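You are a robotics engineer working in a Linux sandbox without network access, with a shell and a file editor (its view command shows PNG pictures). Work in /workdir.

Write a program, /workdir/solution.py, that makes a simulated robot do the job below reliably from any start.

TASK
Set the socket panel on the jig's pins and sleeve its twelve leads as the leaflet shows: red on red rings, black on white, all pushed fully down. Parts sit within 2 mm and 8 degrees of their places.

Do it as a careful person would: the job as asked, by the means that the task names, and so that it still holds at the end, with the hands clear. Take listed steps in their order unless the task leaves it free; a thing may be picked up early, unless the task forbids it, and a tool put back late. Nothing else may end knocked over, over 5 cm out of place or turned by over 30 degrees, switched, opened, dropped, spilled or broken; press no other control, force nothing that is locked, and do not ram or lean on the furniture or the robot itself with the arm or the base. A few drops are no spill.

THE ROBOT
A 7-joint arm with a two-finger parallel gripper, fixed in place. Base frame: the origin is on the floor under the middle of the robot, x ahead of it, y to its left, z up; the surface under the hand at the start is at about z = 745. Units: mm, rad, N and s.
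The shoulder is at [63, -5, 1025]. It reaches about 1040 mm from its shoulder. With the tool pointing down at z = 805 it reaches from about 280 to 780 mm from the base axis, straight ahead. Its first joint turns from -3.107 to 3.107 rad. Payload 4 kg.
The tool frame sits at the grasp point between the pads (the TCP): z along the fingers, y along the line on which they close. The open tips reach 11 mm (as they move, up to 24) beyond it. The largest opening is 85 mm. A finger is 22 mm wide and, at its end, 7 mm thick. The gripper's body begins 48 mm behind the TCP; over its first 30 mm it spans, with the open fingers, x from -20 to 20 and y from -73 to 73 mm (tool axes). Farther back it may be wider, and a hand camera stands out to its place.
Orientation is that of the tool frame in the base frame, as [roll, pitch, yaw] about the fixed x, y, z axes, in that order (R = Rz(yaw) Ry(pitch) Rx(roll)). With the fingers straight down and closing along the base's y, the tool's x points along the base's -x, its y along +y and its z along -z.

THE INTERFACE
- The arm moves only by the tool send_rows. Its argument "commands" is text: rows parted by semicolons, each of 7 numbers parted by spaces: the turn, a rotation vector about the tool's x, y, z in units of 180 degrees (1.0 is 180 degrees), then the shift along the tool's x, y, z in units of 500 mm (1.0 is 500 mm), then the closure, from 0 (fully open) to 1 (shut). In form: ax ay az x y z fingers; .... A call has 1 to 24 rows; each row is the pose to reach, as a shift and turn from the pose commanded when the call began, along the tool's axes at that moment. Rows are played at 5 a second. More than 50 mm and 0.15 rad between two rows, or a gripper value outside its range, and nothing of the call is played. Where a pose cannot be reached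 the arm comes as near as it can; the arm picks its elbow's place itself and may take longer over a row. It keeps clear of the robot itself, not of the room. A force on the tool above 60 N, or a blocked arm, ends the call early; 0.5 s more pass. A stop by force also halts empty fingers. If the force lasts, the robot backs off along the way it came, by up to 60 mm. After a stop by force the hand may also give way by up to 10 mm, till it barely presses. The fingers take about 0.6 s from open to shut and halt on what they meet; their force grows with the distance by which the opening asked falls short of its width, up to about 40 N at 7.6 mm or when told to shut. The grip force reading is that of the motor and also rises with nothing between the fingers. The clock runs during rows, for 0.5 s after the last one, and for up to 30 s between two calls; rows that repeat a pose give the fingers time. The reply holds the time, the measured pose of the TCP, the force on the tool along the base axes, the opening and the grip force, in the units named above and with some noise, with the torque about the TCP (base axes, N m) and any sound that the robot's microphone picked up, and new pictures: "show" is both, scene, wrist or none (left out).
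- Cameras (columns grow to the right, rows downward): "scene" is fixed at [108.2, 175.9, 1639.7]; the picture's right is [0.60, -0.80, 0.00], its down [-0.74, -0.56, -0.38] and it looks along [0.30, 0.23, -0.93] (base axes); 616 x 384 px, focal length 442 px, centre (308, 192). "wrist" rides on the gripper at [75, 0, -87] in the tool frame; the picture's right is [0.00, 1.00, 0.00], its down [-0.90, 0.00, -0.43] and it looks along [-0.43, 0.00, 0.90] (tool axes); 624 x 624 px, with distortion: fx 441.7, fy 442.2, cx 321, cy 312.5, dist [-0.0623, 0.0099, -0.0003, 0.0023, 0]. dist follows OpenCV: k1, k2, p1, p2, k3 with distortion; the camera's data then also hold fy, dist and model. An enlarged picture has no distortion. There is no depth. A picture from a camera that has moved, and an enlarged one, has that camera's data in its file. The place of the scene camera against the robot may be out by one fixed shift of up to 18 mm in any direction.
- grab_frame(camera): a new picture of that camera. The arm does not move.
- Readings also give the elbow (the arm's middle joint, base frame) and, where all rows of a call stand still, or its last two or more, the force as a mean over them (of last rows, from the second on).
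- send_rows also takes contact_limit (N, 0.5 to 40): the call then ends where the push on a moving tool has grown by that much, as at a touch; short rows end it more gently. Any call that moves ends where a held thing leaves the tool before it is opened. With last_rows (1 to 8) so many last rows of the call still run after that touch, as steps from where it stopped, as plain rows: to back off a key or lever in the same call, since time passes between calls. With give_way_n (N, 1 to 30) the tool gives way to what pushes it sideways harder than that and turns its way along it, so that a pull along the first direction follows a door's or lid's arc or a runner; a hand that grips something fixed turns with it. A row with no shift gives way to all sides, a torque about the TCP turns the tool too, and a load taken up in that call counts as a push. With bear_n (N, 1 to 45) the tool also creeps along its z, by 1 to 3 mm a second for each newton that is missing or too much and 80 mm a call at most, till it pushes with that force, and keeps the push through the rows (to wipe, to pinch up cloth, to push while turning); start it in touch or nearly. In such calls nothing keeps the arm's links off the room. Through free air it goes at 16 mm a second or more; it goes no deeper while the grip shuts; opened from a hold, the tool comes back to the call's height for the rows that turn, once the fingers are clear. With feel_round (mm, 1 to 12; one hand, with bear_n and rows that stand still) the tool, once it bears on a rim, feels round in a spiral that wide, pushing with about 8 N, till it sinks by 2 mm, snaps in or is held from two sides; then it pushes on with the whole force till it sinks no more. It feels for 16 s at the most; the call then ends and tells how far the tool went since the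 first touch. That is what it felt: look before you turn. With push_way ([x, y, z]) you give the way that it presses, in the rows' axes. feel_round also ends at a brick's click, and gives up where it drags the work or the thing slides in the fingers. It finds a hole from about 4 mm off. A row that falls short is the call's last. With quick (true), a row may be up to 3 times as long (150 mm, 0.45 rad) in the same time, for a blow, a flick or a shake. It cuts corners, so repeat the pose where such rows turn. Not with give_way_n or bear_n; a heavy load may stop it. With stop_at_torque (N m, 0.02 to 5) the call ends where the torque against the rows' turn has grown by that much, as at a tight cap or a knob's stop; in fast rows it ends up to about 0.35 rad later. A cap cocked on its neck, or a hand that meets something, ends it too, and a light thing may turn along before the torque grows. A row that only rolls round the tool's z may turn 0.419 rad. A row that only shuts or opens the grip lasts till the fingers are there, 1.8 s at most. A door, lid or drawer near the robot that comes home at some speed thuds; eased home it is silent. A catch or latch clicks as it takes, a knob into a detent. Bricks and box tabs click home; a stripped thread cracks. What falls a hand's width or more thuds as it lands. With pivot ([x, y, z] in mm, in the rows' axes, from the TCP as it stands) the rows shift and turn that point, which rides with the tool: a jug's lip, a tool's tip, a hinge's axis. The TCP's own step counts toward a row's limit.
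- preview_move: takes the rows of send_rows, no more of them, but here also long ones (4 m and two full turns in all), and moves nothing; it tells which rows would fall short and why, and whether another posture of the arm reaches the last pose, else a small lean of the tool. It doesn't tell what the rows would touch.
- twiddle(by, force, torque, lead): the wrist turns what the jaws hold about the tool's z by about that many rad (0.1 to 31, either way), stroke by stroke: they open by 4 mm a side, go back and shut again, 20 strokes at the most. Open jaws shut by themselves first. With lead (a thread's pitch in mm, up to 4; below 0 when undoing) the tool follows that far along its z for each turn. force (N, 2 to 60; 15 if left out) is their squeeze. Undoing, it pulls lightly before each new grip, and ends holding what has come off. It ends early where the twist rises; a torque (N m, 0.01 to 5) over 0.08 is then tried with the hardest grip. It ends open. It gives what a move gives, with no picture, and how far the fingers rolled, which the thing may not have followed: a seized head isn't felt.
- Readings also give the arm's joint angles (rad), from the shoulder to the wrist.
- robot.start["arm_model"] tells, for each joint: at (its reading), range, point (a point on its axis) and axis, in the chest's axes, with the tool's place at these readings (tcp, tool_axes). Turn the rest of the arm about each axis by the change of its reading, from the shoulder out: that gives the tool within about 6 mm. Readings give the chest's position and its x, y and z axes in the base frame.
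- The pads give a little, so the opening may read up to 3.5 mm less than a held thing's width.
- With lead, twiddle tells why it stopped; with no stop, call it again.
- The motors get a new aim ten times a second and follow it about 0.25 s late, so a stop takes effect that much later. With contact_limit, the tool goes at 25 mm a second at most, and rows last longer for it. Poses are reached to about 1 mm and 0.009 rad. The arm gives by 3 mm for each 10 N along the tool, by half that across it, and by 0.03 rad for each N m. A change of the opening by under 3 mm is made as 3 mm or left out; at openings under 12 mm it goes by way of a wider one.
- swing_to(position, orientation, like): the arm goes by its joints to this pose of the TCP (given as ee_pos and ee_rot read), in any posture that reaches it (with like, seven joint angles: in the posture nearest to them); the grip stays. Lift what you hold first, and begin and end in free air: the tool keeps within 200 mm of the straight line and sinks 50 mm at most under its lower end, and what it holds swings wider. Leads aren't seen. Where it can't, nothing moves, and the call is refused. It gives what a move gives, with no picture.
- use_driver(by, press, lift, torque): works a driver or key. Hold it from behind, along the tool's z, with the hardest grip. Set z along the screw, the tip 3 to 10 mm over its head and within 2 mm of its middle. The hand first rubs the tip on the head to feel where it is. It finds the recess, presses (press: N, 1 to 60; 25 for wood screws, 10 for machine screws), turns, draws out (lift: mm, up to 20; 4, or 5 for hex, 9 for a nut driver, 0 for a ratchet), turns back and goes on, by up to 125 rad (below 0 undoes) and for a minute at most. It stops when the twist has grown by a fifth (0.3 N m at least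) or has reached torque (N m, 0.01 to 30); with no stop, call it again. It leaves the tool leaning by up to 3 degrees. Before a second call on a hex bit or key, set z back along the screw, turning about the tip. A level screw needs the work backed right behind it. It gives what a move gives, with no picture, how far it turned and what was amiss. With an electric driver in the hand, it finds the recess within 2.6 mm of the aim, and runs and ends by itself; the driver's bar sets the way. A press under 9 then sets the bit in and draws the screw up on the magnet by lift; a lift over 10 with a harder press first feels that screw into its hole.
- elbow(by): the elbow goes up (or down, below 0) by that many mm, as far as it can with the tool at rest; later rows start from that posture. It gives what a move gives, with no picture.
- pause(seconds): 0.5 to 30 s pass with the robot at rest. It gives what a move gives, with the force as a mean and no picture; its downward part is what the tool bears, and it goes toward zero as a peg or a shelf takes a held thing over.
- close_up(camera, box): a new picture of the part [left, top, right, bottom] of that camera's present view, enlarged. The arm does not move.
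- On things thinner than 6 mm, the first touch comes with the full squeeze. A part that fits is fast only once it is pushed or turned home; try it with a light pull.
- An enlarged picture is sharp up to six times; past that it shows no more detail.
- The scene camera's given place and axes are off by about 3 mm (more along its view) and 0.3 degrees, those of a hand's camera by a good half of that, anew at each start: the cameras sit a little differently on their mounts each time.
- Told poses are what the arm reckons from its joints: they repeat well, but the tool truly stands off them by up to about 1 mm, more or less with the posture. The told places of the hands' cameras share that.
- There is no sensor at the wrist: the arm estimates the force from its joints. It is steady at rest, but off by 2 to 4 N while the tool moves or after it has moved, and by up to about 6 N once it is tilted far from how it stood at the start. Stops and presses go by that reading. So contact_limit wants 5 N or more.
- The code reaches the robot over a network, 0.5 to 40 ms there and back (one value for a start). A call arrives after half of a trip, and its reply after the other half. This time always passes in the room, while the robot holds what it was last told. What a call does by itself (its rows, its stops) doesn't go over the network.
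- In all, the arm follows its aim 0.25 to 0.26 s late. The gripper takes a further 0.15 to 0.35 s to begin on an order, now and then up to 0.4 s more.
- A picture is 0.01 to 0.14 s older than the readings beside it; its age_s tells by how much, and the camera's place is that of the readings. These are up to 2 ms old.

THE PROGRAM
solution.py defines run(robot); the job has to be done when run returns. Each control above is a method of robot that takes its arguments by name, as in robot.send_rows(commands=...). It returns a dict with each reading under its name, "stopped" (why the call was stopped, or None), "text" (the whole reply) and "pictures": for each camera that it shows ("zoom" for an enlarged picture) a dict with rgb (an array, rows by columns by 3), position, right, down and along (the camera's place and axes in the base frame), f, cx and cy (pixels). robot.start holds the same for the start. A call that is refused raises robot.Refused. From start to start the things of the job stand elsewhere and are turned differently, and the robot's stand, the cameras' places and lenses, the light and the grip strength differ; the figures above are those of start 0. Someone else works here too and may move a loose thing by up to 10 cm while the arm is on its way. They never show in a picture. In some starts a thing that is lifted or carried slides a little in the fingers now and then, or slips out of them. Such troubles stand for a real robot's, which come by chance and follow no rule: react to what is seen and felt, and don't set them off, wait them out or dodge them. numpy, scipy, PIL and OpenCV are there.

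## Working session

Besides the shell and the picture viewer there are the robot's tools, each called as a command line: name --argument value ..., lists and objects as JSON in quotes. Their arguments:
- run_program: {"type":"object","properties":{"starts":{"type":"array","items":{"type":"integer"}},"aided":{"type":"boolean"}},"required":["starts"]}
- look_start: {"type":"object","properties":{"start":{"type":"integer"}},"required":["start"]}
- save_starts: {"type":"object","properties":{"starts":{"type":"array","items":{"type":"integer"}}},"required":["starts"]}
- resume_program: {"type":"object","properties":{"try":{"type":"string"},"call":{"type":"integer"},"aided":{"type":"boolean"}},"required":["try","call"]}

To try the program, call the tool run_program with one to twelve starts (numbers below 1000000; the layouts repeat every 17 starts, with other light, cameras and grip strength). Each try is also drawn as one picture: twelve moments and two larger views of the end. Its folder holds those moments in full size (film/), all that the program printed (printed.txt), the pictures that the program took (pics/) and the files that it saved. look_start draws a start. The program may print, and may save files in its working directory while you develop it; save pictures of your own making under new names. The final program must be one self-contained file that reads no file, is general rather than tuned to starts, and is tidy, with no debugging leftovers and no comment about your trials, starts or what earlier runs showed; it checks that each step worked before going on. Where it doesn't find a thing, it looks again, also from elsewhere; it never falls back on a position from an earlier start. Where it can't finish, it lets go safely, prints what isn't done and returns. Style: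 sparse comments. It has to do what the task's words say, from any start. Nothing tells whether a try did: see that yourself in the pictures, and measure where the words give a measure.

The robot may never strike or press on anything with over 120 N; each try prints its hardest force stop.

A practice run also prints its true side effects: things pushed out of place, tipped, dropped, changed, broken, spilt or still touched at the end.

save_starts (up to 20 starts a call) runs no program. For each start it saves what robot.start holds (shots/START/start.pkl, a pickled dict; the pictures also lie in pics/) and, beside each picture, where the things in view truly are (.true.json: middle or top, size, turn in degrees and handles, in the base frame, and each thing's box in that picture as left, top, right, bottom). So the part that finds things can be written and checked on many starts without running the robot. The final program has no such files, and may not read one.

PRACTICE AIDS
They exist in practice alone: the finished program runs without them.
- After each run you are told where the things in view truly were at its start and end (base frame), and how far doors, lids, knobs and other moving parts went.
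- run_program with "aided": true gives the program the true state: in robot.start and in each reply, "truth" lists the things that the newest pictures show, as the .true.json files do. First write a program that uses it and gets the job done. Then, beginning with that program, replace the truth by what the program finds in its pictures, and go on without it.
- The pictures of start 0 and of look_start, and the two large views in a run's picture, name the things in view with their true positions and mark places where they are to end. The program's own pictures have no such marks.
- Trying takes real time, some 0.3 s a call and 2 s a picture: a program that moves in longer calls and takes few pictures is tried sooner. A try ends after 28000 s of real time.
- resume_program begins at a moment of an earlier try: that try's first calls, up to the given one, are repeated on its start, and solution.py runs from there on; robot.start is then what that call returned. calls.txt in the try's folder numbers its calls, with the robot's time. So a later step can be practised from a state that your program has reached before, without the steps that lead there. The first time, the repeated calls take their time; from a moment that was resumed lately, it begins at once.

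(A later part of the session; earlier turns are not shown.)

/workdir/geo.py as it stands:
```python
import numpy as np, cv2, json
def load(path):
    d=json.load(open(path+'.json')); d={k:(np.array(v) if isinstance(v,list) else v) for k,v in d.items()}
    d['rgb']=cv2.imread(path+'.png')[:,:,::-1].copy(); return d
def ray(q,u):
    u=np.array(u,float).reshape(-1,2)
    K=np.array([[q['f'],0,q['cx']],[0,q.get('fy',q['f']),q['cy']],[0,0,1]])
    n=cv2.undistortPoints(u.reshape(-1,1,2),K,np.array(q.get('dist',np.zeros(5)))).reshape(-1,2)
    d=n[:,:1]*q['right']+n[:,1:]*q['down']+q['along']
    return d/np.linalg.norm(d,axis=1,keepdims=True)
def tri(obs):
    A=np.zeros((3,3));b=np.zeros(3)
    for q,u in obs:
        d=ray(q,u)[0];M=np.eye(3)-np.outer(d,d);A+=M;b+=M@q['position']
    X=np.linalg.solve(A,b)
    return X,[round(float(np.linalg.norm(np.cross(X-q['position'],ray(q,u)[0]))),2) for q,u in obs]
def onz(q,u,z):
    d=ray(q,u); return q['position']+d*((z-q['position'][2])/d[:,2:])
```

```bash
cd /workdir && cat src/h_job.py
```

```text
# ---------------------------------------------------------------- the job

class Job:
    def __init__(self, robot):
        self.robot, self.arm, self.world = robot, Arm(robot), World()
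        self.seated, self.colours, self.pressed, self.held = False, None, set(), None

    # ------------------------------------------------------------ moving and looking

    def go(self, goal, load=()):
        arm = self.arm
        for _ in range(3):
            for path in itertools.islice(routes(arm, self.world, goal, load), 5):
                if arm.can_follow(path):
                    return arm.play(path + path[-1:] * 2)
            arm.unfold() if arm.folded() else arm.raise_elbow()
        raise Trouble('there is no way for the arm')

    def look_down(self, point, height, headings=(0, 0.7, -0.7, 1.4, -1.4)):
        """A picture from about so high above a point."""
        arm, world = self.arm, self.world
        columns = world.columns()
        for lean, higher, heading in itertools.product((0, 0.25, 0.5), (0, 50), arm.azimuth(point) + np.array(headings)):
            eye = point[:3] + (height + higher) * ([0, 0, 1] - np.tan(lean) * direction(arm.azimuth(point)))
            goal = hand_at(eye, arm.lens.centre, heading, rad(25) + lean)
            if hand_gap(world, columns, goal, OPEN) > 12 and arm.posture(goal)[1] > 0.15:
                self.go(goal)
                arm.grip(OPEN)
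                return arm.look()
        raise Trouble('the arm cannot look there')

    def find_bench(self):
        arm = self.arm
        scene = View(self.robot.start['pictures']['scene'])
        ahead = arm.azimuth(scene.at_height(scene.centre + scene.axes[2], TABLE))
        for radius, turn in itertools.product((500, 400), (0, 0.45, -0.45, -0.9, -1.35)):
            azimuth = min(ahead + turn, MAST_AZIMUTH - 0.4)
            if arm.folded():
                arm.unfold()
            arm.move(np.r_[arm.shoulder[:2] + radius * direction(azimuth)[:2], HIGH, azimuth, rad(20)])
            arm.raise_elbow()
            self.world.jig = find_jig([arm.look()])
            if self.world.jig is not None:
                return
        raise Trouble('the jig was not found')

    def survey(self, shift=(0, 0)):
        """Looks over the whole work place from high up."""
        arm, world = self.arm, self.world
        side = np.sign(to_local(world.jig, arm.position)[0]) or 1
        views = []
        for x in (260 * side, 0, -260 * side):
            point = to_world(world.jig, [x + shift[0], shift[1] - 70, 0])
            goal = np.r_[point[:2], TABLE + 335, arm.azimuth(point), rad(20)]
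            arm.move(goal) if world.grid is None else self.go(goal)
            arm.grip(OPEN)
            views.append(arm.look())
        self.refit_jig(views, 5)
        if world.grid is None:
            world.leaflet, world.plates = find_leaflet(views), find_plates(views, world.jig)
        if not self.seated:
            world.panel = find_panel(views, world.jig, 450, TABLE + PANEL_HEIGHT + 4)
            if world.panel is not None and world.panel[2] < TABLE + PANEL_HEIGHT + 6:
                world.panel[2] = TABLE + PANEL_HEIGHT
        if world.grid is None:
            world.map_clutter(views)
        world.sleeves = find_sleeves(views, world)

    def refit_jig(self, views, reach):
        place, share = fit(views, JIG_OUTLINE, 'white', np.r_[self.world.jig[:2], JIG_TOP, self.world.jig[3], 0],
                           [reach, reach, 0, 0.03, 0], (reach, 2, 1, 0.6))
        in_sight = np.mean([view.sees(to_world(place, JIG_OUTLINE[:, 0])).mean() for view in views])
        if not self.seated and share > 0.6 and in_sight > 0.3:
            self.world.jig = place
            return True
        return False

    def inspect(self, point):
        """Takes a close look from above and renews what is known round a point."""
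        world = self.world
        view = self.look_down(np.r_[point[:2], TABLE], 230)
        self.refit_jig([view], 4)
        for i, (place, size, count) in enumerate(world.plates):
            if view.sees(to_world(place, corners(size))).sum() >= 3:
                place, share = fit([view], rectangle(size), 'white', place, [3, 3, 0, 0.02, 0], (4, 2, 1))
                if share > 0.6:
                    world.plates[i] = place, size, count
        old = world.sleeves
        world.sleeves = [sleeve for sleeve in old if apart(sleeve.place, point) > 110 or not view.sees(centre_line(sleeve.place)).all()]
        for sleeve in world.sleeves:
            sleeve.inspected = False
        for sleeve in find_sleeves([view], world):
            if all(apart(sleeve.place, other.place) > 6 for other in world.sleeves):
                sleeve.inspected = apart(sleeve.place, point) < 70
                sleeve.failed = next((other.failed for other in old if apart(other.place, sleeve.place) < 5), [])
                world.sleeves.append(sleeve)

    # ------------------------------------------------------------ loose sleeves

    def sight(self, sleeve):
        """Measures a sleeve from where the hand is; returns whether it is still as it was thought to lie."""
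        view = self.arm.zoom(sleeve.place[:3], 55)
        place, _ = fit([view], sleeve_outline, sleeve.colour, sleeve.place, [4, 4, 0, 0.2, 0], (6, 3.5, 2))
        place, share = fit([view], sleeve_outline, sleeve.colour, place, [1, 1, 0, 0.1, 0], (1.5, 0.8, 0.5))
        if share < 0.45 or not lies_at([view], place, sleeve.colour):
            return None
        return place

    def take_sleeve(self, sleeve, grasp):
        arm, world = self.arm, self.world
        self.go(grasp.hand(sleeve.place) + UP * HOVER)
        arm.grip(grasp.opening)
        place = self.sight(sleeve)
        if place is None or apart(place, sleeve.place) > (3 if sleeve.inspected else 6):
            sleeve.failed.append(grasp)
            self.inspect(sleeve.place)
            return False
        reach = fingertip(grasp.width) - fingertip(grasp.opening)
        height, touched = arm.lower(grasp.hand(place), TIP, (24, 16), (8, 3, -7))
        if not touched or height + reach > 1.5:
            sleeve.failed.append(grasp)
            arm.rise(HOVER - height)
            self.inspect(sleeve.place)
            return False
        arm.rise(0.6 + reach)
        arm.grip(0)
        held = 5 < arm.width < 23
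        if held:
            arm.rise(HOVER)
            held = 5 < arm.width < 23
        else:
            arm.grip(grasp.opening)
            arm.rise(HOVER)
        if held:
            world.sleeves.remove(sleeve)
            self.held = sleeve, grasp
        else:
            sleeve.failed.append(grasp)
            self.inspect(sleeve.place)
        return held

    def lay_down(self):
        arm, world = self.arm, self.world
        sleeve, grasp = self.held
        if arm.width < 9 and abs(np.sin(grasp.turn)) > 0.1:
            grasp = Grasp(0, grasp.tilt, grasp.ahead, 0, 2 * SLEEVE_RADIUS, 9, grasp.depth)
        place = plan_spot(arm, world, grasp, sleeve.place)
        self.go(grasp.hand(place) + UP * 40)
        arm.lower(grasp.hand(place), TIP, (7,), (-7,))
        arm.rise(0.5)
        self.let_go(round(arm.width) + 9)
        world.sleeves.append(Sleeve(sleeve.colour, place))
        arm.rise(HOVER)

    def let_go(self, opening):
        self.held = None
        self.arm.grip(opening)

    def roll_out(self, sleeve):
        arm = self.arm
        plan = plan_roll(arm, self.world, sleeve)
        if plan is None:
            raise Trouble(f'a {sleeve.colour} sleeve lies where it cannot be taken')
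        hand, shift = plan
        self.go(hand + UP * HOVER)
        arm.grip(0)
        place = self.sight(sleeve)
        if place is not None and apart(place, sleeve.place) < 3:
            hand[:2] += place[:2] - sleeve.place[:2]
            height, touched = arm.lower(hand, TIP, (17, 10), (4, -7))
            if touched and abs(height) < 2.5:
                arm.rise(-2)
                arm.move(arm.aim + shift, 1.5)
            arm.rise(HOVER, 6)
        self.inspect(sleeve.place + shift / 2)

    def handle(self, sleeves, keep):
        """One step towards having one of the sleeves in the hand; returns whether it is there and ready."""
        arm, world = self.arm, self.world
        plans = []
        for sleeve in sorted(sleeves, key=lambda sleeve: len(sleeve.failed)):
            grasp = plan_grasp(arm, world, sleeve, sleeve.place, sleeve_grasps(), sleeve.failed)
            worth = -1 if grasp is None else min(grasp.margin, ROOMY) + 3 * (keep and grasp.ready)
            plans.append((worth - len(sleeve.failed), sleeve, grasp))
            if plans[-1][0] >= ROOMY + 3 * keep:
                break
        _, sleeve, grasp = max(plans, key=lambda plan: plan[0])
        if (grasp is None or grasp.margin < ROOMY) and not sleeve.inspected:
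            self.inspect(sleeve.place)
        elif grasp is None or (grasp.margin < SNUG and plan_roll(arm, world, sleeve)):
            self.roll_out(sleeve)
        elif self.take_sleeve(sleeve, grasp):
            if keep and grasp.ready and arm.width < 9:
                return True
            self.lay_down()
        return False

    def fetch(self, colour):
        for _ in range(30):
            sleeves = [sleeve for sleeve in self.world.sleeves if sleeve.colour == colour]
            if not sleeves:
                self.search(colour)
            elif self.handle(sleeves, True):
                return
        raise Trouble(f'no {colour} sleeve could be taken')

    def search(self, colour):
        """Looks again for a sleeve: from high up, then from close by, spot after spot."""
        def found():
            return any(sleeve.colour == colour for sleeve in world.sleeves)
        world = self.world
        self.survey()
        for x, y in ((0, 0), (0, -140), (-180, -80), (180, -80), (-180, 70), (180, 70), (0, 90),
                     (-340, -100), (340, -100), (-340, 80), (340, 80), (-150, -230), (150, -230)):
            if not found():
                self.inspect(to_world(world.jig, [x, y, 0]))
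        if not found():
            raise Trouble(f'no {colour} sleeve was found')

    def clear_jig(self):
        world, checked = self.world, False
        for _ in range(40):
            left = [sleeve for sleeve in world.sleeves if sleeve.place[2] > JIG_BASE and
                    (np.abs(to_local(world.jig, sleeve.place[:3])[:2]) < np.divide(JIG_SIZE, 2) + 4).all()]
            if left:
                self.handle(left, False)
            elif checked:
                return
            else:
                self.inspect(world.jig)
            checked = not left
        raise Trouble('the jig could not be cleared')

    # ------------------------------------------------------------ the panel

    def sight_panel(self, guess):
        view = self.arm.look()
        place, _ = fit([view], RINGS_OUTLINE, 'ring', guess, [5, 5, 4, 0.06, 0.06], (6, 3.5, 2))
        place, share = fit([view], RINGS_OUTLINE, 'ring', place, [1, 1, 1.5, 0.02, 0.03], (1.5, 0.8, 0.5))
        if share < 0.55 or turned_to_dark([view], place, 'black', 1) is not place:
            return None
        return place

    def seat_panel(self):
        arm, world = self.arm, self.world
        failed = []
        for _ in range(8):
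            if world.panel is None:
                raise Trouble('the panel was not found')
            self.clear_jig()
            seat = np.r_[world.jig[:2], JIG_TOP + BOARD, world.jig[3], 0]
            columns = world.columns()
            grasps = [grasp for grasp in panel_grasps() if usable(arm, world, columns, grasp.hand(seat), grasp.opening)]
            grasp = plan_grasp(arm, world, world.panel, world.panel, grasps, failed)
            if grasp is None:
                near = [sleeve for sleeve in world.sleeves if apart(sleeve.place, world.panel) < 90]
                if not near:
                    break
                self.handle(near, False)
                continue
            self.go(grasp.hand(seat) + UP * 35)
            arm.grip(OPEN)
            pins, share = fit([arm.look()], JIG_OUTLINE, 'white', world.jig, [3, 3, 3, 0.02, 0], (4, 2, 1, 0.6))
            if share > 0.3:
                seat = pins + UP * BOARD
            if not self.take_panel(grasp):
                failed.append(grasp)
            elif self.set_panel(grasp, seat):
                return
        raise Trouble('the panel could not be seated')

    def take_panel(self, grasp):
        arm, world = self.arm, self.world
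        self.go(grasp.hand(world.panel) + UP * HOVER)
        arm.grip(grasp.opening)
        place = self.sight_panel(world.panel)
        if place is None:
            self.survey()
            return False
        if place[2] < TABLE + PANEL_HEIGHT + 2.5:
            place[2] = TABLE + PANEL_HEIGHT
        world.panel = place
        _, touched = arm.lower(grasp.hand(place), TIP, (30, 16), (0,))
        if not touched:
            arm.grip(0)
            if 44 < arm.width < 53:
                self.held, world.panel = (place, grasp), None
                arm.rise(HOVER, 10)
                return True
            arm.grip(grasp.opening)
        arm.rise(HOVER)
        self.inspect(place)
        return False

    def set_panel(self, grasp, seat):
        """Lowers the panel onto the pins, lets go, and returns whether it is then seen to sit on them."""
        arm, world = self.arm, self.world
        def held_at(place):
            return (place[:3] - arm.position) @ arm.axes
        nominal = grasp.hand(seat)
        outline = corners(PANEL_SIZE, z=-PANEL_HEIGHT)
        load = (to_world(seat, np.linspace(outline, np.roll(outline, 1, axis=0), 12).reshape(-1, 3)) - nominal[:3]) @ tool_axes(nominal)
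        self.go(nominal + UP * 24, [load])
        place = seat + UP * 24
        for nudge in ((0, 0), (0, 0), (1.2, 0), (-1.2, 0), (0, 1.2), (0, -1.2)):
            place = self.sight_panel(place)
            if place is None:
                raise Trouble('the panel is not seen in the hand')
            point, turn = held_at(place), wrap(arm.place[3] - place[3])
            goal = hand_at(to_world(seat, [*nudge, 0]), point, seat[3] + turn, arm.place[4] - place[4] * np.cos(turn))
            height, touched = arm.lower(goal, point, (20, 14, 10.5), (-6,))
            if touched and 1.5 < height < 7.5:
                arm.feel(arm.aim - UP * (height + 8), 1.0, 12)
            place = self.sight_panel(np.r_[arm.where(point), seat[3:]])
            if place is not None and sits_on(place, seat):
                break
            arm.rise(24 - height, 6)
            place = seat + UP * 24
        else:
            raise Trouble('the panel does not go onto the pins')
        self.let_go(grasp.opening)
        arm.rise(35, 8)
        world.panel = self.sight_panel(seat)
        if world.panel is None:
            raise Trouble('the panel is not seen on the jig')
        self.seated = sits_on(world.panel, seat)
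        return self.seated

    def put_back(self):
        place, grasp = self.held
        self.go(grasp.hand(place) + UP * HOVER)
        self.arm.lower(grasp.hand(place), TIP, (20,), (-7,))
        self.let_go(grasp.opening)
        self.arm.rise(HOVER)

    def read_rings(self):
        """Glare pales a red ring, so each counts by its reddest look from several sides."""
        world = self.world
        rings = circle(np.zeros(3), RING - 1.7, 16)[:, 0]
        redness = np.full(len(LEADS), -1.0)
        for count, (x, y) in enumerate(((70, -30), (-70, -30), (0, -110), (0, 30), (140, 0), (-140, 0))):
            view = self.look_down(to_world(world.panel, [x, y, 0]), 200)
            place, share = fit([view], RINGS_OUTLINE, 'ring', world.panel, [3, 3, 0, 0.02, 0], (4, 2, 1))
            for i, lead in enumerate(to_world(place, LEADS)):
                if share > 0.5 and view.sees(lead + rings).all():
                    redness[i] = max(redness[i], np.median(view.sample('red', lead + rings)))
            if count and redness.min() > -1 and (redness > 0.17).sum() == SLEEVES['red']:
                return ['red' if value > 0.17 else 'black' for value in redness]
        raise Trouble('the colours of the rings could not be read')

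    # ------------------------------------------------------------ sleeving

    def sight_lead(self, index):
        """Measures the panel anew by the rings round a lead; returns the lead's foot and the view."""
        world = self.world
        view = self.arm.zoom(world.leads()[index], 90)
        bare = copy.copy(view)
        bare.free = view.free.copy()
        for lead in world.leads()[list(world.sleeved)]:
            bare.hide(lead + np.arange(2, RESTING, 2)[:, None] * [0, 0, 1], SLEEVE_RADIUS + 1)
        place, _ = fit([bare], RINGS_OUTLINE, 'ring', world.panel * [1, 1, 1, 1, 0], [3, 3, 0, 0.003, 0], (4.5, 2.5))
        place, share = fit([bare], RINGS_OUTLINE, 'ring', place, [1, 1, 1, 0.005, 0], (1.5, 0.8, 0.5))
        if share < 0.4:
            raise Trouble('the rings are not seen where they were')
        world.panel = place
        return world.leads()[index], view

    def sight_held(self, colour):
        """The lower end of the held sleeve in the tool's axes and the hand's tilt that sets it upright."""
        arm = self.arm
        view = arm.zoom(arm.where(HELD), 30)
        guess = np.r_[arm.where(HELD), arm.place[3], arm.place[4] - PICK_TILT]
        place, share = fit([view], sleeve_outline, colour, guess, [0.4, 0.4, 1.5, 0, 0.1], (3, 1.5, 0.8, 0.4))
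        mouth = (to_world(place, [-SLEEVE_LENGTH / 2, 0, 0]) - arm.position) @ arm.axes
        tilt = arm.place[4] + np.pi / 2 - place[4]
        if share < 0.4 or abs(tilt - MOUNT_TILT) > 0.2 or np.linalg.norm(mouth - MOUTH) > 4.5:
            return None
        return mouth, tilt

    def mount(self, index, colour):
        """Slips the held sleeve over a lead, or lays it down again where that does not work."""
        arm, world = self.arm, self.world
        lead = world.leads()[index]
        heading = plan_mount(arm, world, lead + [0, 0, LEAD_HEIGHT])
        aside = direction(heading + np.pi / 2)
        waiting = lead + 13 * aside * np.sign(aside @ (world.panel[:3] - lead)) - 45 * direction(heading) + [0, 0, LEAD_HEIGHT + 12]
        for nudge in (0, 1.3, -1.3, 2.5, -2.5):
            self.go(hand_at(waiting, MOUTH, heading, MOUNT_TILT))
            held = self.sight_held(colour)
            if held is None:
                break
            (mouth, tilt), (lead, _) = held, self.sight_lead(index)
            goal = hand_at(lead + nudge * direction(heading) + [0, 0, LEAD_HEIGHT], mouth, heading, tilt)
            columns = world.columns()
            depths = [depth for depth in (8, 7, 6, 5, 4) if gap(columns, tool_point(goal - UP * depth, finger_points(12, 7))) > 0.9]
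            if not depths:
                break
            height, _ = arm.lower(goal, mouth, (12, 7, 3), (-depths[0],))
            if height < -3:
                self.let_go(12)
                arm.rise(12 - height, 6)
                arm.move(arm.aim + np.r_[-25 * direction(heading), 0, 0])
                if not stands_on(arm.zoom(lead, 60), lead, colour):
                    raise Trouble(f'a {colour} sleeve missed its lead')
                world.sleeved.add(index)
                return
            arm.rise(12 - height, 5)
        self.lay_down()

    def press(self, index):
        """Pushes a sleeve home with the edge of the shut fingertips on its rim, beside the lead."""
        arm, world = self.arm, self.world
        columns, top = world.columns(), np.array([0, 0, RESTING])
        hands = [hand_at(world.leads()[index] + top, PRESS_POINT, world.panel[3] + rad(turn), 0) for turn in (45, 135, -45, -135)]
        hands = [hand for hand in hands if usable(arm, world, columns, hand, 0, 20)]
        if not hands:
            raise Trouble('the arm cannot reach a sleeve to press it')
        hand = min(hands, key=lambda hand: abs(arm.unwrapped(hand)[3] - arm.aim[3]))
        self.go(hand + UP * 15)
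        arm.grip(0)
        (lead, view), nudge = self.sight_lead(index), 0.0
        if not stands_on(view, lead, self.colours[index]):
            world.sleeved.remove(index)
            raise Trouble('a sleeve is gone from its lead')
        for _ in range(6):
            goal = hand_at(lead + top + nudge * direction(hand[3]), PRESS_POINT, hand[3], 0)
            height, touched = arm.lower(goal, PRESS_POINT, (9, 5), (-9,))
            home = touched and -2.8 < height < 1.3 and self.push(lead[2] + RESTING)
            arm.move(goal + UP * 15, 8)
            if home:
                self.pressed.add(index)
                return
            nudge += -0.7 if touched and height > 0.8 else 0.6
        raise Trouble('a sleeve does not go home')

    def push(self, rim):
        """Bears down from a touch, harder and harder; returns whether the sleeve snapped home or was home already."""
        arm = self.arm
        while arm.reply['force'][2] < 50 and arm.position[2] - arm.aim[2] < 32:
            arm.play(line(arm.aim, arm.aim - UP * (3 if arm.reply['force'][2] > 35 else 6), 1.5))
            if 'snap' in arm.reply['text']:
                return True
            if arm.where(PRESS_POINT)[2] < rim - 4:
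                return False
        return arm.where(PRESS_POINT)[2] < rim - 1.2

    # ------------------------------------------------------------ all of it

    def work(self):
        world = self.world
        if world.jig is None:
            self.find_bench()
        self.survey()
        if not self.seated:
            self.seat_panel()
        self.colours = self.colours or self.read_rings()
        self.sleeve_all()

    def sleeve_all(self):
        world = self.world
        for colour in SLEEVES:
            leads = [i for i in range(len(LEADS)) if self.colours[i] == colour]
            for index in leads:
                for _ in range(4):
                    if index not in world.sleeved:
                        self.fetch(colour)
                        self.mount(index, colour)
                if index not in world.sleeved:
                    raise Trouble(f'a {colour} sleeve could not be put on')
            for index in leads:
                if index not in self.pressed:
                    self.press(index)

    def stand_clear(self):
        """Lifts the hand and puts down what it holds."""
        arm = self.arm
        if self.held and (arm.width < 4 or 'left the tool' in str(arm.reply['stopped'])):
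            self.let_go(self.held[1].opening)
        arm.rise(max(0, TABLE + 110 - arm.aim[2]))
        if self.held:
            self.lay_down() if isinstance(self.held[0], Sleeve) else self.put_back()

    def report(self):
        if not self.seated:
            print('Not done: the panel is not on the pins.')
        if len(self.pressed) < len(LEADS):
            print(f'Not done: {len(LEADS) - len(self.world.sleeved)} leads are bare and '
                  f'{len(self.world.sleeved - self.pressed)} sleeves are not pushed home.')


def run(robot):
    job = Job(robot)
    for _ in range(12):
        try:
            job.stand_clear()
            job.work()
            break
        except (Trouble, robot.Refused) as trouble:
            print(f'Trouble: {trouble}.')
    job.stand_clear()
    job.report()
```

```bash
cd /workdir && cat exp/dbg.py tr.sh res.py dev.py mont.py; ls runs | tail -12; ls runs/035_start25 | head -30
```

```text
# ======== dev only
import pickle, time as _time, traceback
np.set_printoptions(precision=2, suppress=True, linewidth=200)
import builtins
_TR=open('trace.txt','w',buffering=1) if __name__!='__main__' else None
def print(*a,**k):
    if _TR is None: return builtins.print(*a,**k)
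    builtins.print(*a,file=_TR)
    if a and isinstance(a[0],str) and a[0].startswith(('Trouble','Not done','RES')): builtins.print(str(a[0])[:90],*a[1:])
_N=[0]; _ARM=[None]; SAVE=True; _T0=_time.time()
def _fmt(v):
    if isinstance(v,np.ndarray): return str(np.round(v,2).tolist()) if v.size<8 else f'arr{v.shape}'
    if isinstance(v,(float,np.floating)): return f'{v:.2f}'
    if isinstance(v,Sleeve): return f'{v.colour}{np.round(v.place[:4],1).tolist()}'
    if isinstance(v,Grasp): return f'G(turn{np.degrees(v.turn):.0f} t{np.degrees(v.tilt):.0f} a{v.ahead} s{v.aside} o{v.opening} m{v.margin:.1f})'
    if isinstance(v,(tuple,list)): return '('+','.join(map(_fmt,v))+')' if len(v)<7 else f'list{len(v)}'
    if isinstance(v,(View,World,Arm)): return type(v).__name__
    return str(v)
_D=[0]
def _trace(cls,name,pre=True):
    f=getattr(cls,name)
    def g(self,*a,**k):
        arm=self if isinstance(self,Arm) else self.arm; _ARM[0]=arm
        if pre: print(' '*_D[0]+f"[{arm.reply.get('time',0):.0f}s #{_CALLS[0]}] {name}",*map(_fmt,a))
        if isinstance(self,Job) and (_D[0]==0 or name in('take_panel','set_panel')): _dump(self)
        _D[0]+=1
        try: r=f(self,*a,**k)
        finally: _D[0]-=1
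        if not pre: print(' '*_D[0]+f'{name} ->',_fmt(r),'w',arm.width,'F',arm.reply.get('force'))
        elif r is not None and not isinstance(r,View): print(' '*_D[0]+f'  {name} ->',_fmt(r),'w',arm.width)
        return r
    setattr(cls,name,g)
for _n in ('survey','inspect','take_sleeve','lay_down','roll_out','sight','take_panel','set_panel','mount','press','recover','read_rings','search','sight_held','has_sleeve','push','stand_clear'):
    if hasattr(Job,_n): _trace(Job,_n)
_lower=Arm.lower
def _l(self,goal,point,*a):
    r=_lower(self,goal,point,*a); e=self.where(point)-tool_point(goal,point)
    print(' '*_D[0]+f'lower -> h {r[0]:.2f} {r[1]} off {e@direction(goal[3]):.2f} {e@direction(goal[3]+np.pi/2):.2f} w {self.width}'); return r
Arm.lower=_l
_CALLS=[0]
_go=Job.go
def _g(self,goal,load=()):
    _go(self,goal,load); q=self.arm.posture(goal)[0]
    if JOINTS or np.abs(q-self.arm.joints).max()>1.0: print(' '*_D[0]+'  q',_fmt(self.arm.joints),'planned',_fmt(q))
Job.go=_g; JOINTS=False
class _Rb:
    def __init__(s,r): s.r=r
    def __getattr__(s,n):
        v=getattr(s.r,n)
        if n in('start','Refused'): return v
        def g(**k):
            _CALLS[0]+=1; r=v(**k)
            if r.get('stopped') and 'contact_limit' not in k: print('   STOP',n,r['stopped'])
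            if n=='preview_move' and r.get('would fall short'): print('   PREVIEW',r['would fall short'].split('(row')[-1][:110],_ARM[0].joints if _ARM[0] else '')
            if 'heard' in r['text']: print('   HEARD',[l for l in r['text'].split('\n') if 'heard' in l],r.get('heard'))
            return r
        return g
_fit=fit
def fit(views,outline,name,guess,spread,reaches):
    p,s=_fit(views,outline,name,guess,spread,reaches)
    if SAVE and len(views)==1 and reaches[-1]<1 and _D[0]>=0:
        v=views[0]; e=outline(to_local(p,v.centre)) if callable(outline) else outline
        im=np.ascontiguousarray(np.clip(v.rgb[:,:,::-1]*1.3,0,255).astype(np.uint8)); P=to_world(p,e[:,0])
        for u,ok in zip(v.project(P),v.sees(P)):
            if np.abs(u).max()<3000: cv2.circle(im,(int(u[0]*16),int(u[1]*16)),20,(0,255,255) if ok else (255,90,0),-1,cv2.LINE_AA,4)
        _N[0]+=1; cv2.putText(im,f'{_N[0]} {name} {s:.2f}',(4,22),0,.7,(255,255,255),2); cv2.imwrite(f'fit{_N[0]:03d}.jpg',im)
        print(' '*_D[0]+f'  fit{_N[0]} {name} {s:.2f}',_fmt(p),'moved',_fmt(p-guess))
    return p,s

def _plain(o): return {k:v for k,v in o.__dict__.items() if k not in('robot','arm','world','reply','lens','sleeves','grid','failed','to_edge','to_clutter')}
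def _dump(job):
    w=job.world; L=job.arm.lens
    J=_plain(job); h=J.pop('held'); J['held']=None
    H=h and (_plain(h[0]) if isinstance(h[0],Sleeve) else h[0],_plain(h[1]))
    d=dict(job=J,held=H,arm=_plain(job.arm),world=_plain(w),sleeves=[_plain(s) for s in w.sleeves],lens={k:getattr(L,k) for k in('centre','axes','focal','middle','dist','size')},calls=_CALLS[0])
    if w.grid is not None: d['grid']=(dict(w.grid.__dict__),np.clip(w.to_edge,0,120).astype(np.int8),np.clip(w.to_clutter,-120,120).astype(np.int8))
    import zlib; open(f'state{_CALLS[0]:04d}.bin','wb').write(zlib.compress(pickle.dumps(d)))
def _restore(robot,blob):
    import zlib; d=pickle.loads(zlib.decompress(blob)); N=lambda c:c.__new__(c)
    job=N(Job); job.__dict__.update(d['job']); job.robot=robot; job.arm=a=N(Arm); a.__dict__.update(d['arm']); a.robot=robot; a.reply={}
    a.lens=N(View); a.lens.__dict__.update(d['lens']); job.world=w=World(); w.__dict__.update(d['world']); _CALLS[0]=d['calls']
    for x in d['sleeves']: s=Sleeve(0,0); s.__dict__.update(x); w.sleeves.append(s)
    if d.get('held'):
        a0,g0=d['held']; g=N(Grasp); g.__dict__.update(g0)
        if isinstance(a0,dict): s=Sleeve(0,0); s.__dict__.update(a0); a0=s
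        job.held=a0,g
    if 'grid' in d: w.grid=N(Grid); w.grid.__dict__.update(d['grid'][0]); w.to_edge,w.to_clutter=(x.astype(float) for x in d['grid'][1:])
    return job

_run=run
def run(robot): _run(_Rb(robot))
#!/bin/bash
# brief trace of a run dir
grep -v "fit[0-9]\|sight \|sight ->\|HEARD\|push\|sight_held\|take_sleeve -> True\|  q \[" $(ls -d runs/$1* | head -1)/trace.txt | cut -c1-${2:-130}
"""python res.py RUN CALL 'code using job'  -> solution.py for resume_program"""
import sys,glob,base64
from dev import build
run=glob.glob(f'runs/{sys.argv[1]}*')[0]; blob=open(f'{run}/state{int(sys.argv[2]):04d}.bin','rb').read()
code=sys.argv[3] if len(sys.argv)>3 else 'job.work()'
open('solution.py','w').write(build()+open('exp/dbg.py').read()+f"\ndef run(robot):\n    import base64; job=_restore(_Rb(robot),base64.b64decode({base64.b64encode(blob)!r})); arm,world=job.arm,job.world\n"+''.join('    '+l+'\n' for l in code.split('\n')))
print(run)
import sys,glob,json,pickle,os,time
import numpy as np, cv2
from geo import load
from mont import mont
def build(parts=None):
    return ''.join(open(f).read() for f in sorted(glob.glob('/workdir/src/*.py')))
def pics(run,kind='wrist'): return [load(f[:-4]) for f in sorted(glob.glob(f'{run}/pics/*_{kind}.png'))]
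def show(a,lo,hi): return cv2.cvtColor((np.clip((a-lo)/(hi-lo),0,1)*255).astype(np.uint8),cv2.COLOR_GRAY2BGR)
def bgr(v): return np.ascontiguousarray(v.rgb[:,:,::-1].astype(np.uint8))
def data():
    out={}
    for f in glob.glob('/workdir/runs/019_*/log.pkl')+glob.glob('/workdir/runs/022_*/log.pkl')+glob.glob('/workdir/runs/025_*/log.pkl'):
        out[int(f.split('start')[1].split('/')[0])%17]=f
    return dict(sorted(out.items()))
def views(G,D,tag):
    out=[]; level=G['View'](D['log'][0]['pic']).level
    for e in D['log']:
        if e['tag']==tag:
            a=G['Arm'].__new__(G['Arm']); a.axes=e['axes']; a.position=e['position']; a.width=e['width']; a.level=level; a.lens=G['View'](e['pic']).seen_from(a.position,a.axes); a.lens.centre=a.lens.centre+D['shift']
            out.append(a.view(e['pic']))
    return out
def world(G,k):
    w=G['World'](); d=pickle.load(open(f'/tmp/world{k}.pkl','rb')); w.__dict__.update(d); w.sleeves=[G['Sleeve'](*s) for s in d['sleeves']]; w.grid=G['Grid'](w.jig,700,5); return w
def state(G,run,call):
    G['SAVE']=False
    return G['_restore'](None,open(glob.glob(f'/workdir/runs/{run}*')[0]+f'/state{call:04d}.bin','rb').read())
import sys,cv2,numpy as np
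def mont(ims,n):
    h=max(i.shape[0] for i in ims); w=max(i.shape[1] for i in ims)
    ims=[cv2.copyMakeBorder(i,0,h-i.shape[0],0,w-i.shape[1],cv2.BORDER_CONSTANT) for i in ims]
    while len(ims)%n: ims.append(np.zeros_like(ims[0]))
    return np.vstack([np.hstack(ims[i:i+n]) for i in range(0,len(ims),n)])
if __name__=='__main__':
    out,n,sc=sys.argv[1],int(sys.argv[2]),float(sys.argv[3])
    ims=[]
    for f in sys.argv[4:]:
        m=cv2.imread(f)
        if sc!=1: m=cv2.resize(m,None,fx=sc,fy=sc,interpolation=cv2.INTER_AREA if sc<1 else cv2.INTER_CUBIC)
        cv2.putText(m,f.split('/')[-1][:-4],(3,14),0,0.5,(0,255,255),1); ims.append(m)
    cv2.imwrite(out,mont(ims,n))
029_start16
030_start16
031_start16
032_start16
033_start16
034_start16
035_start0
035_start1
035_start2
035_start25
035_start3
035_start43
calls.txt
film
film.png
fit001.jpg
fit002.jpg
fit003.jpg
fit004.jpg
fit005.jpg
fit006.jpg
fit007.jpg
fit008.jpg
fit009.jpg
fit010.jpg
fit011.jpg
fit012.jpg
fit013.jpg
fit014.jpg
fit015.jpg
fit016.jpg
fit017.jpg
fit018.jpg
fit019.jpg
fit020.jpg
fit021.jpg
fit022.jpg
fit023.jpg
fit024.jpg
fit025.jpg
fit026.jpg
fit027.jpg
```

```bash
cd /workdir && ./tr.sh 035_start43 150 | head -220
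```

```text
[0s #0] stand_clear
[14s #7] survey
[21s #13] take_sleeve black[356.4, 478.3, 760.5, 2.4] G(turn0 t-30 a6.5 s0 o16.0 m3.7)
 lower -> h -0.06 True off 0.41 0.09 w 15.9
[53s #25] lay_down
 lower -> h -0.04 True off 0.55 -0.50 w 7.0
[64s #32] inspect [392.33, 461.92, 760.5, 0.16, 0.0]
[71s #37] take_sleeve black[392.0, 461.6, 760.5, 0.2] G(turn180 t0 a12 s0 o16.0 m3.6)
 lower -> h -0.25 True off -0.40 0.47 w 15.5
[94s #50] lay_down
 lower -> h 0.05 True off -0.19 -0.56 w 7.0
[104s #57] roll_out black[441.5, 424.0, 760.5, 0.8]
Trouble: a black sleeve lies where it cannot be taken.
[104s #57] stand_clear
[107s #58] survey
[120s #69] inspect [390.12, 483.3, 770.0, 5.5, 0.0]
[136s #75] take_panel G(turn0 t0 a0 s0 o64 m5.0)
 lower -> h -0.60 False off 0.37 0.37 w 64.4
  take_panel -> True w 50.0
[150s #84] set_panel G(turn0 t0 a0 s0 o64 m5.0) [390.29, 482.72, 773.01, 5.5, 0.0]
 lower -> h -0.14 True off -0.08 -0.20 w 50.0
  set_panel -> True w 64.8
[162s #95] read_rings
  read_rings -> list12 w 85.1
[170s #102] take_sleeve red[289.1, 465.3, 748.5, 3.0] G(turn0 t-30 a6.5 s0 o16.0 m4.5)
 lower -> h -0.24 True off 0.22 0.08 w 15.5
[192s #115] mount 1 red
 lower -> h -8.37 False off -0.30 0.34 w 7.0
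[210s #128] take_sleeve red[630.7, 304.6, 748.5, 1.9] G(turn180 t-30 a6.5 s0 o16.0 m4.5)
 lower -> h -0.10 True off -0.26 0.26 w 15.9
[236s #142] mount 4 red
 lower -> h -8.34 False off -0.76 0.53 w 6.7
[258s #156] take_sleeve red[417.9, 340.4, 748.5, 2.5] G(turn0 t-30 a6.5 s0 o16.0 m4.5)
 lower -> h -0.34 True off -0.04 -0.82 w 15.9
[276s #168] mount 6 red
 lower -> h -7.48 False off -0.47 -1.04 w 7.0
[292s #180] take_sleeve red[478.2, 474.0, 748.5, 2.3] G(turn90 t0 a0 s0 o29.0 m4.1)
 lower -> h -0.76 True off 0.68 -0.21 w 29.2
[314s #193] lay_down
 lower -> h 0.14 True off -1.10 -0.72 w 20.0
[325s #200] take_sleeve red[330.0, 422.7, 748.5, 2.3] G(turn0 t-30 a6.5 s0 o16.0 m4.5)
 lower -> h -0.28 True off 0.17 -0.24 w 16.3
[344s #212] mount 9 red
 lower -> h -8.14 False off -0.28 0.18 w 6.7
[360s #224] press 1
 lower -> h 0.08 True off -0.22 -0.56 w 0.0
[377s #235] press 4
 lower -> h 0.15 True off 0.11 -0.03 w 0.0
[390s #246] press 6
 lower -> h 0.21 True off -0.27 -0.74 w 0.0
[404s #257] press 9
 lower -> h 0.10 True off -0.18 -0.01 w 0.0
[417s #268] take_sleeve black[198.0, 770.0, 748.5, 1.4] G(turn180 t-30 a6.5 s0 o16.0 m4.5)
 lower -> h -0.32 True off -0.70 -0.55 w 15.9
[444s #282] mount 0 black
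 lower -> h -6.40 False off -0.04 0.22 w 7.0
[468s #296] take_sleeve black[366.0, 624.7, 748.5, 0.6] G(turn180 t-30 a6.5 s0 o16.0 m4.5)
 lower -> h -0.08 True off 0.01 -0.59 w 15.9
[490s #309] mount 2 black
 lower -> h -7.71 False off -0.18 -0.27 w 7.0
[509s #322] take_sleeve black[229.3, 443.4, 748.5, 2.4] G(turn0 t-30 a6.5 s0 o16.0 m4.5)
 lower -> h -0.12 True off -0.45 -0.12 w 15.9
[527s #334] mount 3 black
 lower -> h -6.26 False off -0.19 0.17 w 6.7
[543s #346] take_sleeve black[204.3, 495.6, 748.5, 1.3] G(turn0 t-30 a6.5 s0 o16.0 m4.5)
 lower -> h -0.01 True off 0.19 0.42 w 15.9
[564s #359] mount 5 black
 lower -> h -7.92 False off 0.23 -0.32 w 7.0
[582s #372] take_sleeve black[249.2, 506.2, 748.5, 0.2] G(turn0 t-30 a6.5 s0 o16.0 m4.5)
 lower -> h -0.02 True off -0.07 0.15 w 15.9
[605s #385] mount 7 black
 lower -> h -7.51 False off -0.25 0.04 w 6.7
[625s #398] take_sleeve black[422.4, 525.3, 748.5, 0.3] G(turn180 t0 a-12 s0 o16.0 m4.5)
 lower -> h 0.16 True off -0.49 0.43 w 15.9
[646s #411] lay_down
 lower -> h -0.14 True off 0.44 -0.70 w 6.7
[657s #418] take_sleeve black[330.0, 422.7, 748.5, 0.3] G(turn180 t-30 a6.5 s0 o16.0 m4.5)
 lower -> h -0.33 True off -0.09 0.28 w 15.9
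[672s #429] mount 8 black
 lower -> h -6.22 False off -0.16 0.38 w 6.7
[690s #442] inspect [408.01, 553.9, 748.5, 1.73, 0.0]
[699s #447] take_sleeve black[408.0, 553.9, 748.5, 1.7] G(turn270 t25 a-2 s0 o29.0 m2.8)
 lower -> h -0.28 True off 0.86 0.99 w 29.2
[719s #459] lay_down
 lower -> h 0.32 True off -0.36 -0.32 w 20.0
[730s #466] take_sleeve black[330.0, 422.7, 748.5, 1.7] G(turn0 t-30 a6.5 s0 o16.0 m4.5)
 lower -> h -0.22 True off 0.52 -0.05 w 16.3
[751s #479] mount 10 black
 lower -> h -8.28 False off -0.24 0.15 w 6.7
[768s #492] take_sleeve black[381.0, 582.0, 748.5, 2.3] G(turn90 t0 a0 s0 o29.0 m4.5)
 lower -> h -0.66 True off -0.50 -0.41 w 28.9
[790s #505] lay_down
 lower -> h 0.14 True off -0.16 -0.91 w 20.0
[801s #512] take_sleeve black[330.0, 422.7, 748.5, 2.3] G(turn0 t-30 a6.5 s0 o16.0 m4.5)
 lower -> h -0.23 True off 0.57 -0.08 w 15.5
[821s #524] mount 11 black
 lower -> h -7.74 False off -0.05 -0.07 w 6.7
[836s #536] press 0
 lower -> h 0.11 True off -0.13 -0.16 w 0.0
[853s #547] press 2
 lower -> h -0.14 True off -0.98 -0.36 w 0.0
[864s #556] press 3
 lower -> h 0.09 True off -0.76 -0.21 w 0.0
[877s #567] press 5
 lower -> h 0.14 True off 0.04 -0.66 w 0.0
[890s #578] press 7
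 lower -> h 0.22 True off -0.07 -0.10 w 0.0
[902s #588] press 8
 lower -> h 0.18 True off -0.15 -0.36 w 0.0
[915s #599] press 10
 lower -> h -0.00 True off -0.71 -0.54 w 0.0
[928s #610] press 11
 lower -> h 0.03 True off -0.07 -0.62 w 0.0
 lower -> h 0.03 True off -0.37 -0.42 w 0.0
[944s #623] stand_clear
```

```bash
cd /workdir && cat > odd.sh <<'EOF'
#!/bin/bash
# only the unusual lines of a trace
for r in "$@"; do echo "== $r"; ./tr.sh $r 140 | awk '
/lower ->/ { if (prev ~ /take_sleeve/ && $5=="True" && $4<0.9 && $4>-1.2) next; if (prev ~ /mount/ && $4<-4) next; if (prev ~ /press/ && $4<0.8 && $4>-0.8 && n==0) {n++; next}; if (prev ~ /lay_down/ && $5=="True") next; if (!shown) print prev; shown=1; print; next }
{ prev=$0; n=0; shown=0 }
/take_sleeve .*t-30 a6.5 s0 o16.0/ {next}
/mount |press |lay_down|read_rings/ {next}
{ print; shown=1 }'; done
EOF
chmod +x odd.sh; ./odd.sh 035_start0 035_start1 035_start2_ 035_start3 2>&1 | cut -c1-130; ls -d runs/035_start2*
```

```text
== 035_start0
[0s #0] stand_clear
[6s #3] survey
[14s #9] inspect [519.53, 330.12, 760.5, 2.65, 0.0]
[30s #12] take_sleeve black[519.7, 328.8, 760.5, 2.6] G(turn55 t0 a4.5 s0 o25.9 m2.2)
[66s #32] inspect [496.61, 375.73, 770.0, 5.49, 0.0]
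[79s #40] take_panel G(turn0 t0 a0 s0 o64 m5.0)
 lower -> h -0.10 False off 0.57 0.38 w 64.4
  take_panel -> True w 50.0
[94s #49] set_panel G(turn0 t0 a0 s0 o64 m5.0) [496.63, 375.43, 772.34, 5.49, 0.0]
 lower -> h -0.06 True off 0.55 0.06 w 50.0
  set_panel -> True w 64.8
[154s #92] take_sleeve red[623.7, 281.6, 748.5, 0.7] G(turn90 t0 a0 s0 o29.0 m4.5)
 lower -> h -1.36 True off 0.20 -0.24 w 28.8
[229s #137] take_sleeve red[452.1, 337.2, 748.5, 0.3] G(turn180 t0 a7 s0 o16.0 m4.5)
[286s #170] mount 6 red
 lower -> h 2.74 True off 0.36 -0.06 w 6.8
 lower -> h 2.52 True off -0.74 -0.05 w 6.8
[326s #201] inspect [458.51, 494.38, 748.5, 2.94, 0.0]
[335s #206] take_sleeve red[459.1, 492.9, 748.5, 2.9] G(turn180 t0 a16 s0 o12.5 m2.8)
[678s #425] take_sleeve black[527.4, 490.4, 748.5, 2.7] G(turn0 t-30 a6.5 s0 o16.0 m4.5)
 lower -> h -1.29 True off 0.05 -0.39 w 16.0
[731s #453] take_sleeve black[448.1, 571.1, 748.5, 2.5] G(turn270 t25 a-2 s0 o29.0 m4.5)
 lower -> h -1.62 True off -0.38 -0.14 w 28.8
[809s #500] take_sleeve black[443.1, 498.9, 748.5, 0.9] G(turn0 t0 a7 s0 o16.0 m4.5)
[944s #596] press 8
 lower -> h -1.40 True off 0.10 0.80 w 0.0
[986s #631] stand_clear
== 035_start1
[0s #0] stand_clear
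[6s #3] survey
[15s #9] take_sleeve red[492.8, 405.5, 760.5, 2.1] G(turn180 t0 a12 s0 o16.0 m4.5)
 lower -> h -1.24 True off 0.16 -0.22 w 15.6
[58s #28] inspect [598.68, 328.14, 760.5, 1.08, 0.0]
[66s #32] roll_out red[597.8, 327.3, 760.5, 1.1]
 lower -> h -1.18 True off -0.36 -0.47 w 0.0
 [94s #44] inspect [588.95, 331.96, 760.5, 1.09, 0.0]
[103s #49] take_sleeve red[588.2, 332.6, 760.5, 1.1] G(turn180 t0 a7 s0 o16.0 m4.5)
 lower -> h -1.35 True off 0.23 0.44 w 16.0
[138s #69] inspect [534.66, 421.13, 760.5, 2.12, 0.0]
[148s #74] roll_out black[534.2, 421.4, 760.5, 2.1]
 lower -> h -0.88 True off -3.00 -0.36 w 0.0
 [172s #86] inspect [536.77, 422.93, 760.5, 2.11, 0.0]
[181s #91] roll_out black[535.3, 421.9, 760.5, 2.1]
 lower -> h -0.98 True off -0.60 -0.54 w 0.0
 [206s #103] inspect [538.71, 423.96, 760.5, 2.11, 0.0]
[215s #108] roll_out black[537.5, 423.3, 760.5, 2.1]
 lower -> h -0.98 True off -0.34 0.01 w 0.0
 [242s #120] inspect [543.45, 426.9, 760.5, 2.11, 0.0]
[251s #125] take_sleeve black[542.3, 426.2, 760.5, 2.1] G(turn270 t0 a9 s-1.3 o25.5 m1.4)
 lower -> h -1.36 True off 0.68 0.33 w 25.2
[280s #144] inspect [567.2, 376.19, 770.0, 5.5, 0.0]
[290s #151] take_panel G(turn0 t0 a0 s0 o64 m5.0)
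 lower -> h -0.40 False off 0.20 0.15 w 64.0
  take_panel -> True w 50.0
[304s #160] set_panel G(turn0 t0 a0 s0 o64 m5.0) [566.73, 376.05, 771.77, 5.5, 0.0]
 lower -> h 0.10 True off -0.07 0.40 w 50.0
  set_panel -> True w 64.8
[323s #178] take_sleeve red[606.4, 181.4, 748.5, 2.0] G(turn0 t-30 a6.5 s0 o16.0 m4.5)
 lower -> h -1.31 True off -0.36 -0.21 w 15.6
[388s #216] mount 4 red
 lower -> h 2.39 True off 0.27 -0.04 w 6.8
 lower -> h 2.19 True off -0.46 0.04 w 6.8
[470s #273] inspect [722.02, 241.04, 758.5, 1.1, 0.0]
[479s #278] take_sleeve red[721.3, 241.1, 758.5, 1.1] G(turn180 t-30 a6.5 s0 o16.0 m2.3)
 lower -> h -1.29 True off 0.14 0.10 w 16.4
[621s #369] take_sleeve black[486.3, 543.2, 748.5, 1.6] G(turn180 t-30 a6.5 s0 o16.0 m4.5)
 lower -> h -1.21 True off -0.45 0.76 w 16.0
[657s #393] take_sleeve black[467.8, 602.7, 748.5, 3.0] G(turn0 t-30 a6.5 s0 o16.0 m4.5)
 lower -> h -1.41 True off -0.38 -0.09 w 16.0
[745s #447] take_sleeve black[357.7, 442.0, 748.5, 1.2] G(turn0 t-30 a6.5 s0 o16.0 m4.5)
 lower -> h -1.22 True off 0.29 -0.14 w 16.0
[787s #473] take_sleeve black[584.1, 222.2, 748.5, 1.5] G(turn0 t-30 a6.5 s0 o16.0 m4.5)
 lower -> h -1.23 True off 0.54 -0.06 w 16.0
[876s #525] inspect [539.75, 312.73, 748.5, 2.1, 0.0]
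[886s #530] take_sleeve black[539.5, 312.5, 748.5, 2.1] G(turn180 t-30 a6.5 s0 o12.5 m2.8)
[1027s #638] stand_clear
== 035_start2_
ls: cannot access 'runs/035_start2_*': No such file or directory
grep: /trace.txt: No such file or directory
== 035_start3
[0s #0] stand_clear
[7s #4] survey
[15s #10] inspect [460.68, 412.6, 770.0, 5.5, 0.0]
[36s #16] take_panel G(turn0 t0 a0 s0 o64 m5.0)
 lower -> h -0.40 False off 0.01 -0.20 w 64.0
  take_panel -> True w 50.0
[55s #26] set_panel G(turn0 t0 a0 s0 o64 m5.0) [460.33, 411.92, 772.92, 5.5, 0.0]
 lower -> h -0.13 True off 0.48 0.26 w 50.0
  set_panel -> True w 64.8
[209s #124] take_sleeve red[756.9, 190.4, 748.5, 1.9] G(turn270 t25 a-2 s0 o29.0 m4.5)
 [448s #276] inspect [208.27, 448.81, 748.5, 0.79, 0.0]
  take_sleeve -> False w 85.2
[660s #409] take_sleeve black[485.2, 539.6, 748.5, 1.1] G(turn180 t0 a0 s0 o16.0 m4.5)
[840s #538] stand_clear
runs/035_start2
runs/035_start25
```

View /workdir/runs/035_start43/film.png

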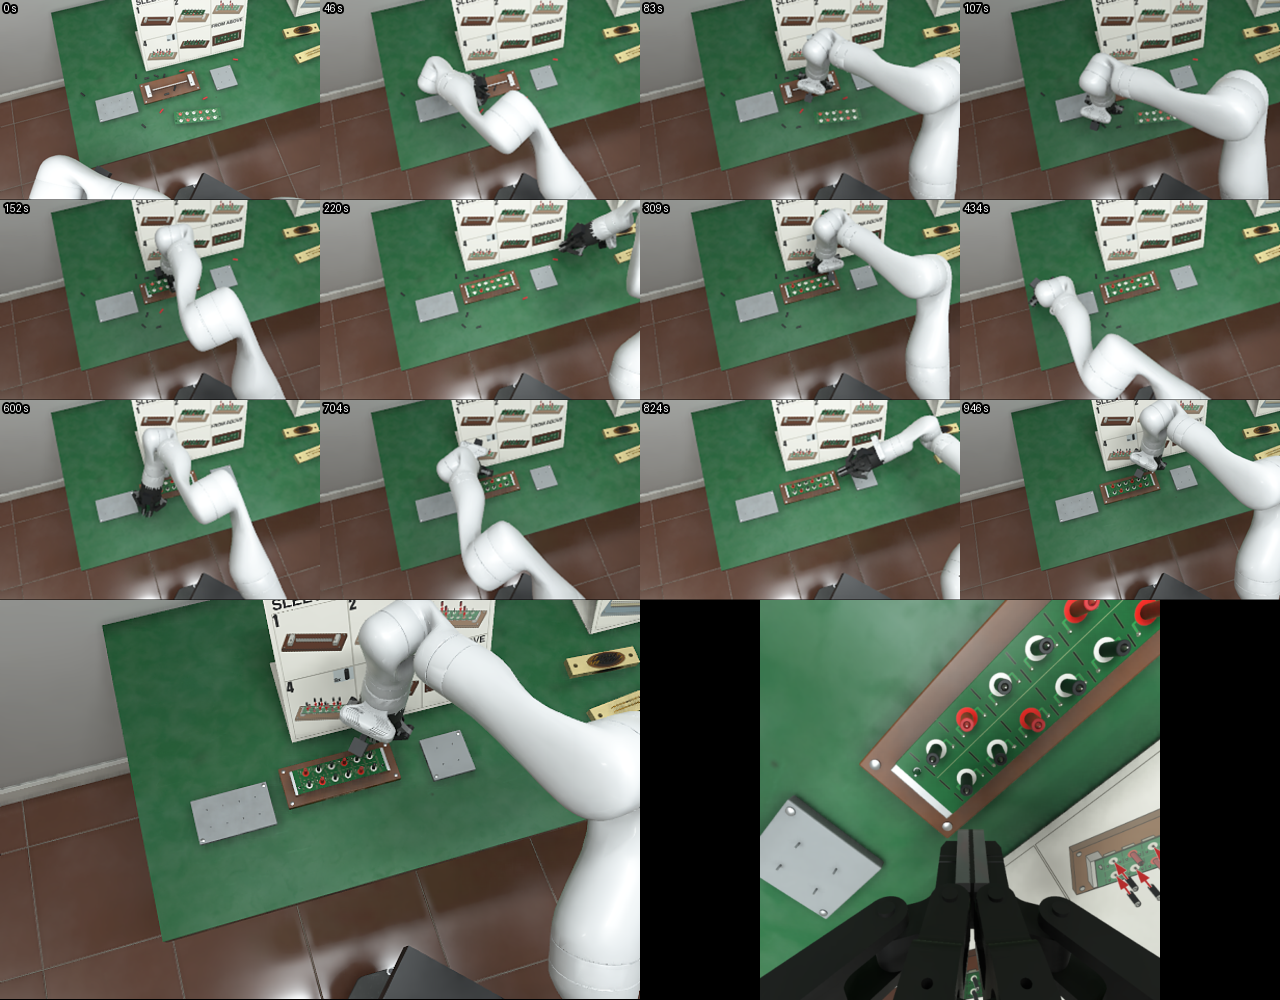

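```bash
cd /workdir && ls runs/035_start43/pics | head -12; ls runs/035_start43/pics | wc -l; head -30 runs/035_start43/calls.txt | cut -c1-120; cat geo.py | head -30; du -sh runs; df -h . | tail -1
```

```text
000_scene.json
000_scene.png
000_wrist.json
000_wrist.png
004_wrist.json
004_wrist.png
006_wrist.json
006_wrist.png
009_wrist.json
009_wrist.png
011_wrist.json
011_wrist.png
174
1 1.2 s send_rows
2 5.6 s send_rows
3 5.6 s grab_frame
4 9.2 s send_rows
5 9.2 s grab_frame
6 13.5 s send_rows
7 13.6 s grab_frame
8 15.7 s send_rows
9 15.7 s grab_frame
10 18.3 s send_rows
11 18.3 s grab_frame
12 20.9 s send_rows
13 20.9 s grab_frame
14 33.9 s preview_move
15 38.0 s send_rows
16 39.9 s send_rows
17 40.0 s close_up
18 42.6 s send_rows
19 43.9 s send_rows
20 45.6 s send_rows
21 46.9 s send_rows
22 48.7 s send_rows
23 49.8 s send_rows
24 51.3 s send_rows
25 53.0 s send_rows
26 53.1 s preview_move
27 54.8 s send_rows
28 57.1 s send_rows
29 59.4 s send_rows
30 60.5 s send_rows
import numpy as np, cv2, json
def load(path):
    d=json.load(open(path+'.json')); d={k:(np.array(v) if isinstance(v,list) else v) for k,v in d.items()}
    d['rgb']=cv2.imread(path+'.png')[:,:,::-1].copy(); return d
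def ray(q,u):
    u=np.array(u,float).reshape(-1,2)
    K=np.array([[q['f'],0,q['cx']],[0,q.get('fy',q['f']),q['cy']],[0,0,1]])
    n=cv2.undistortPoints(u.reshape(-1,1,2),K,np.array(q.get('dist',np.zeros(5)))).reshape(-1,2)
    d=n[:,:1]*q['right']+n[:,1:]*q['down']+q['along']
    return d/np.linalg.norm(d,axis=1,keepdims=True)
def tri(obs):
    A=np.zeros((3,3));b=np.zeros(3)
    for q,u in obs:
        d=ray(q,u)[0];M=np.eye(3)-np.outer(d,d);A+=M;b+=M@q['position']
    X=np.linalg.solve(A,b)
    return X,[round(float(np.linalg.norm(np.cross(X-q['position'],ray(q,u)[0]))),2) for q,u in obs]
def onz(q,u,z):
    d=ray(q,u); return q['position']+d*((z-q['position'][2])/d[:,2:])
1.4G	runs
/dev/vda        252G  2.9G   79G   4% /
```

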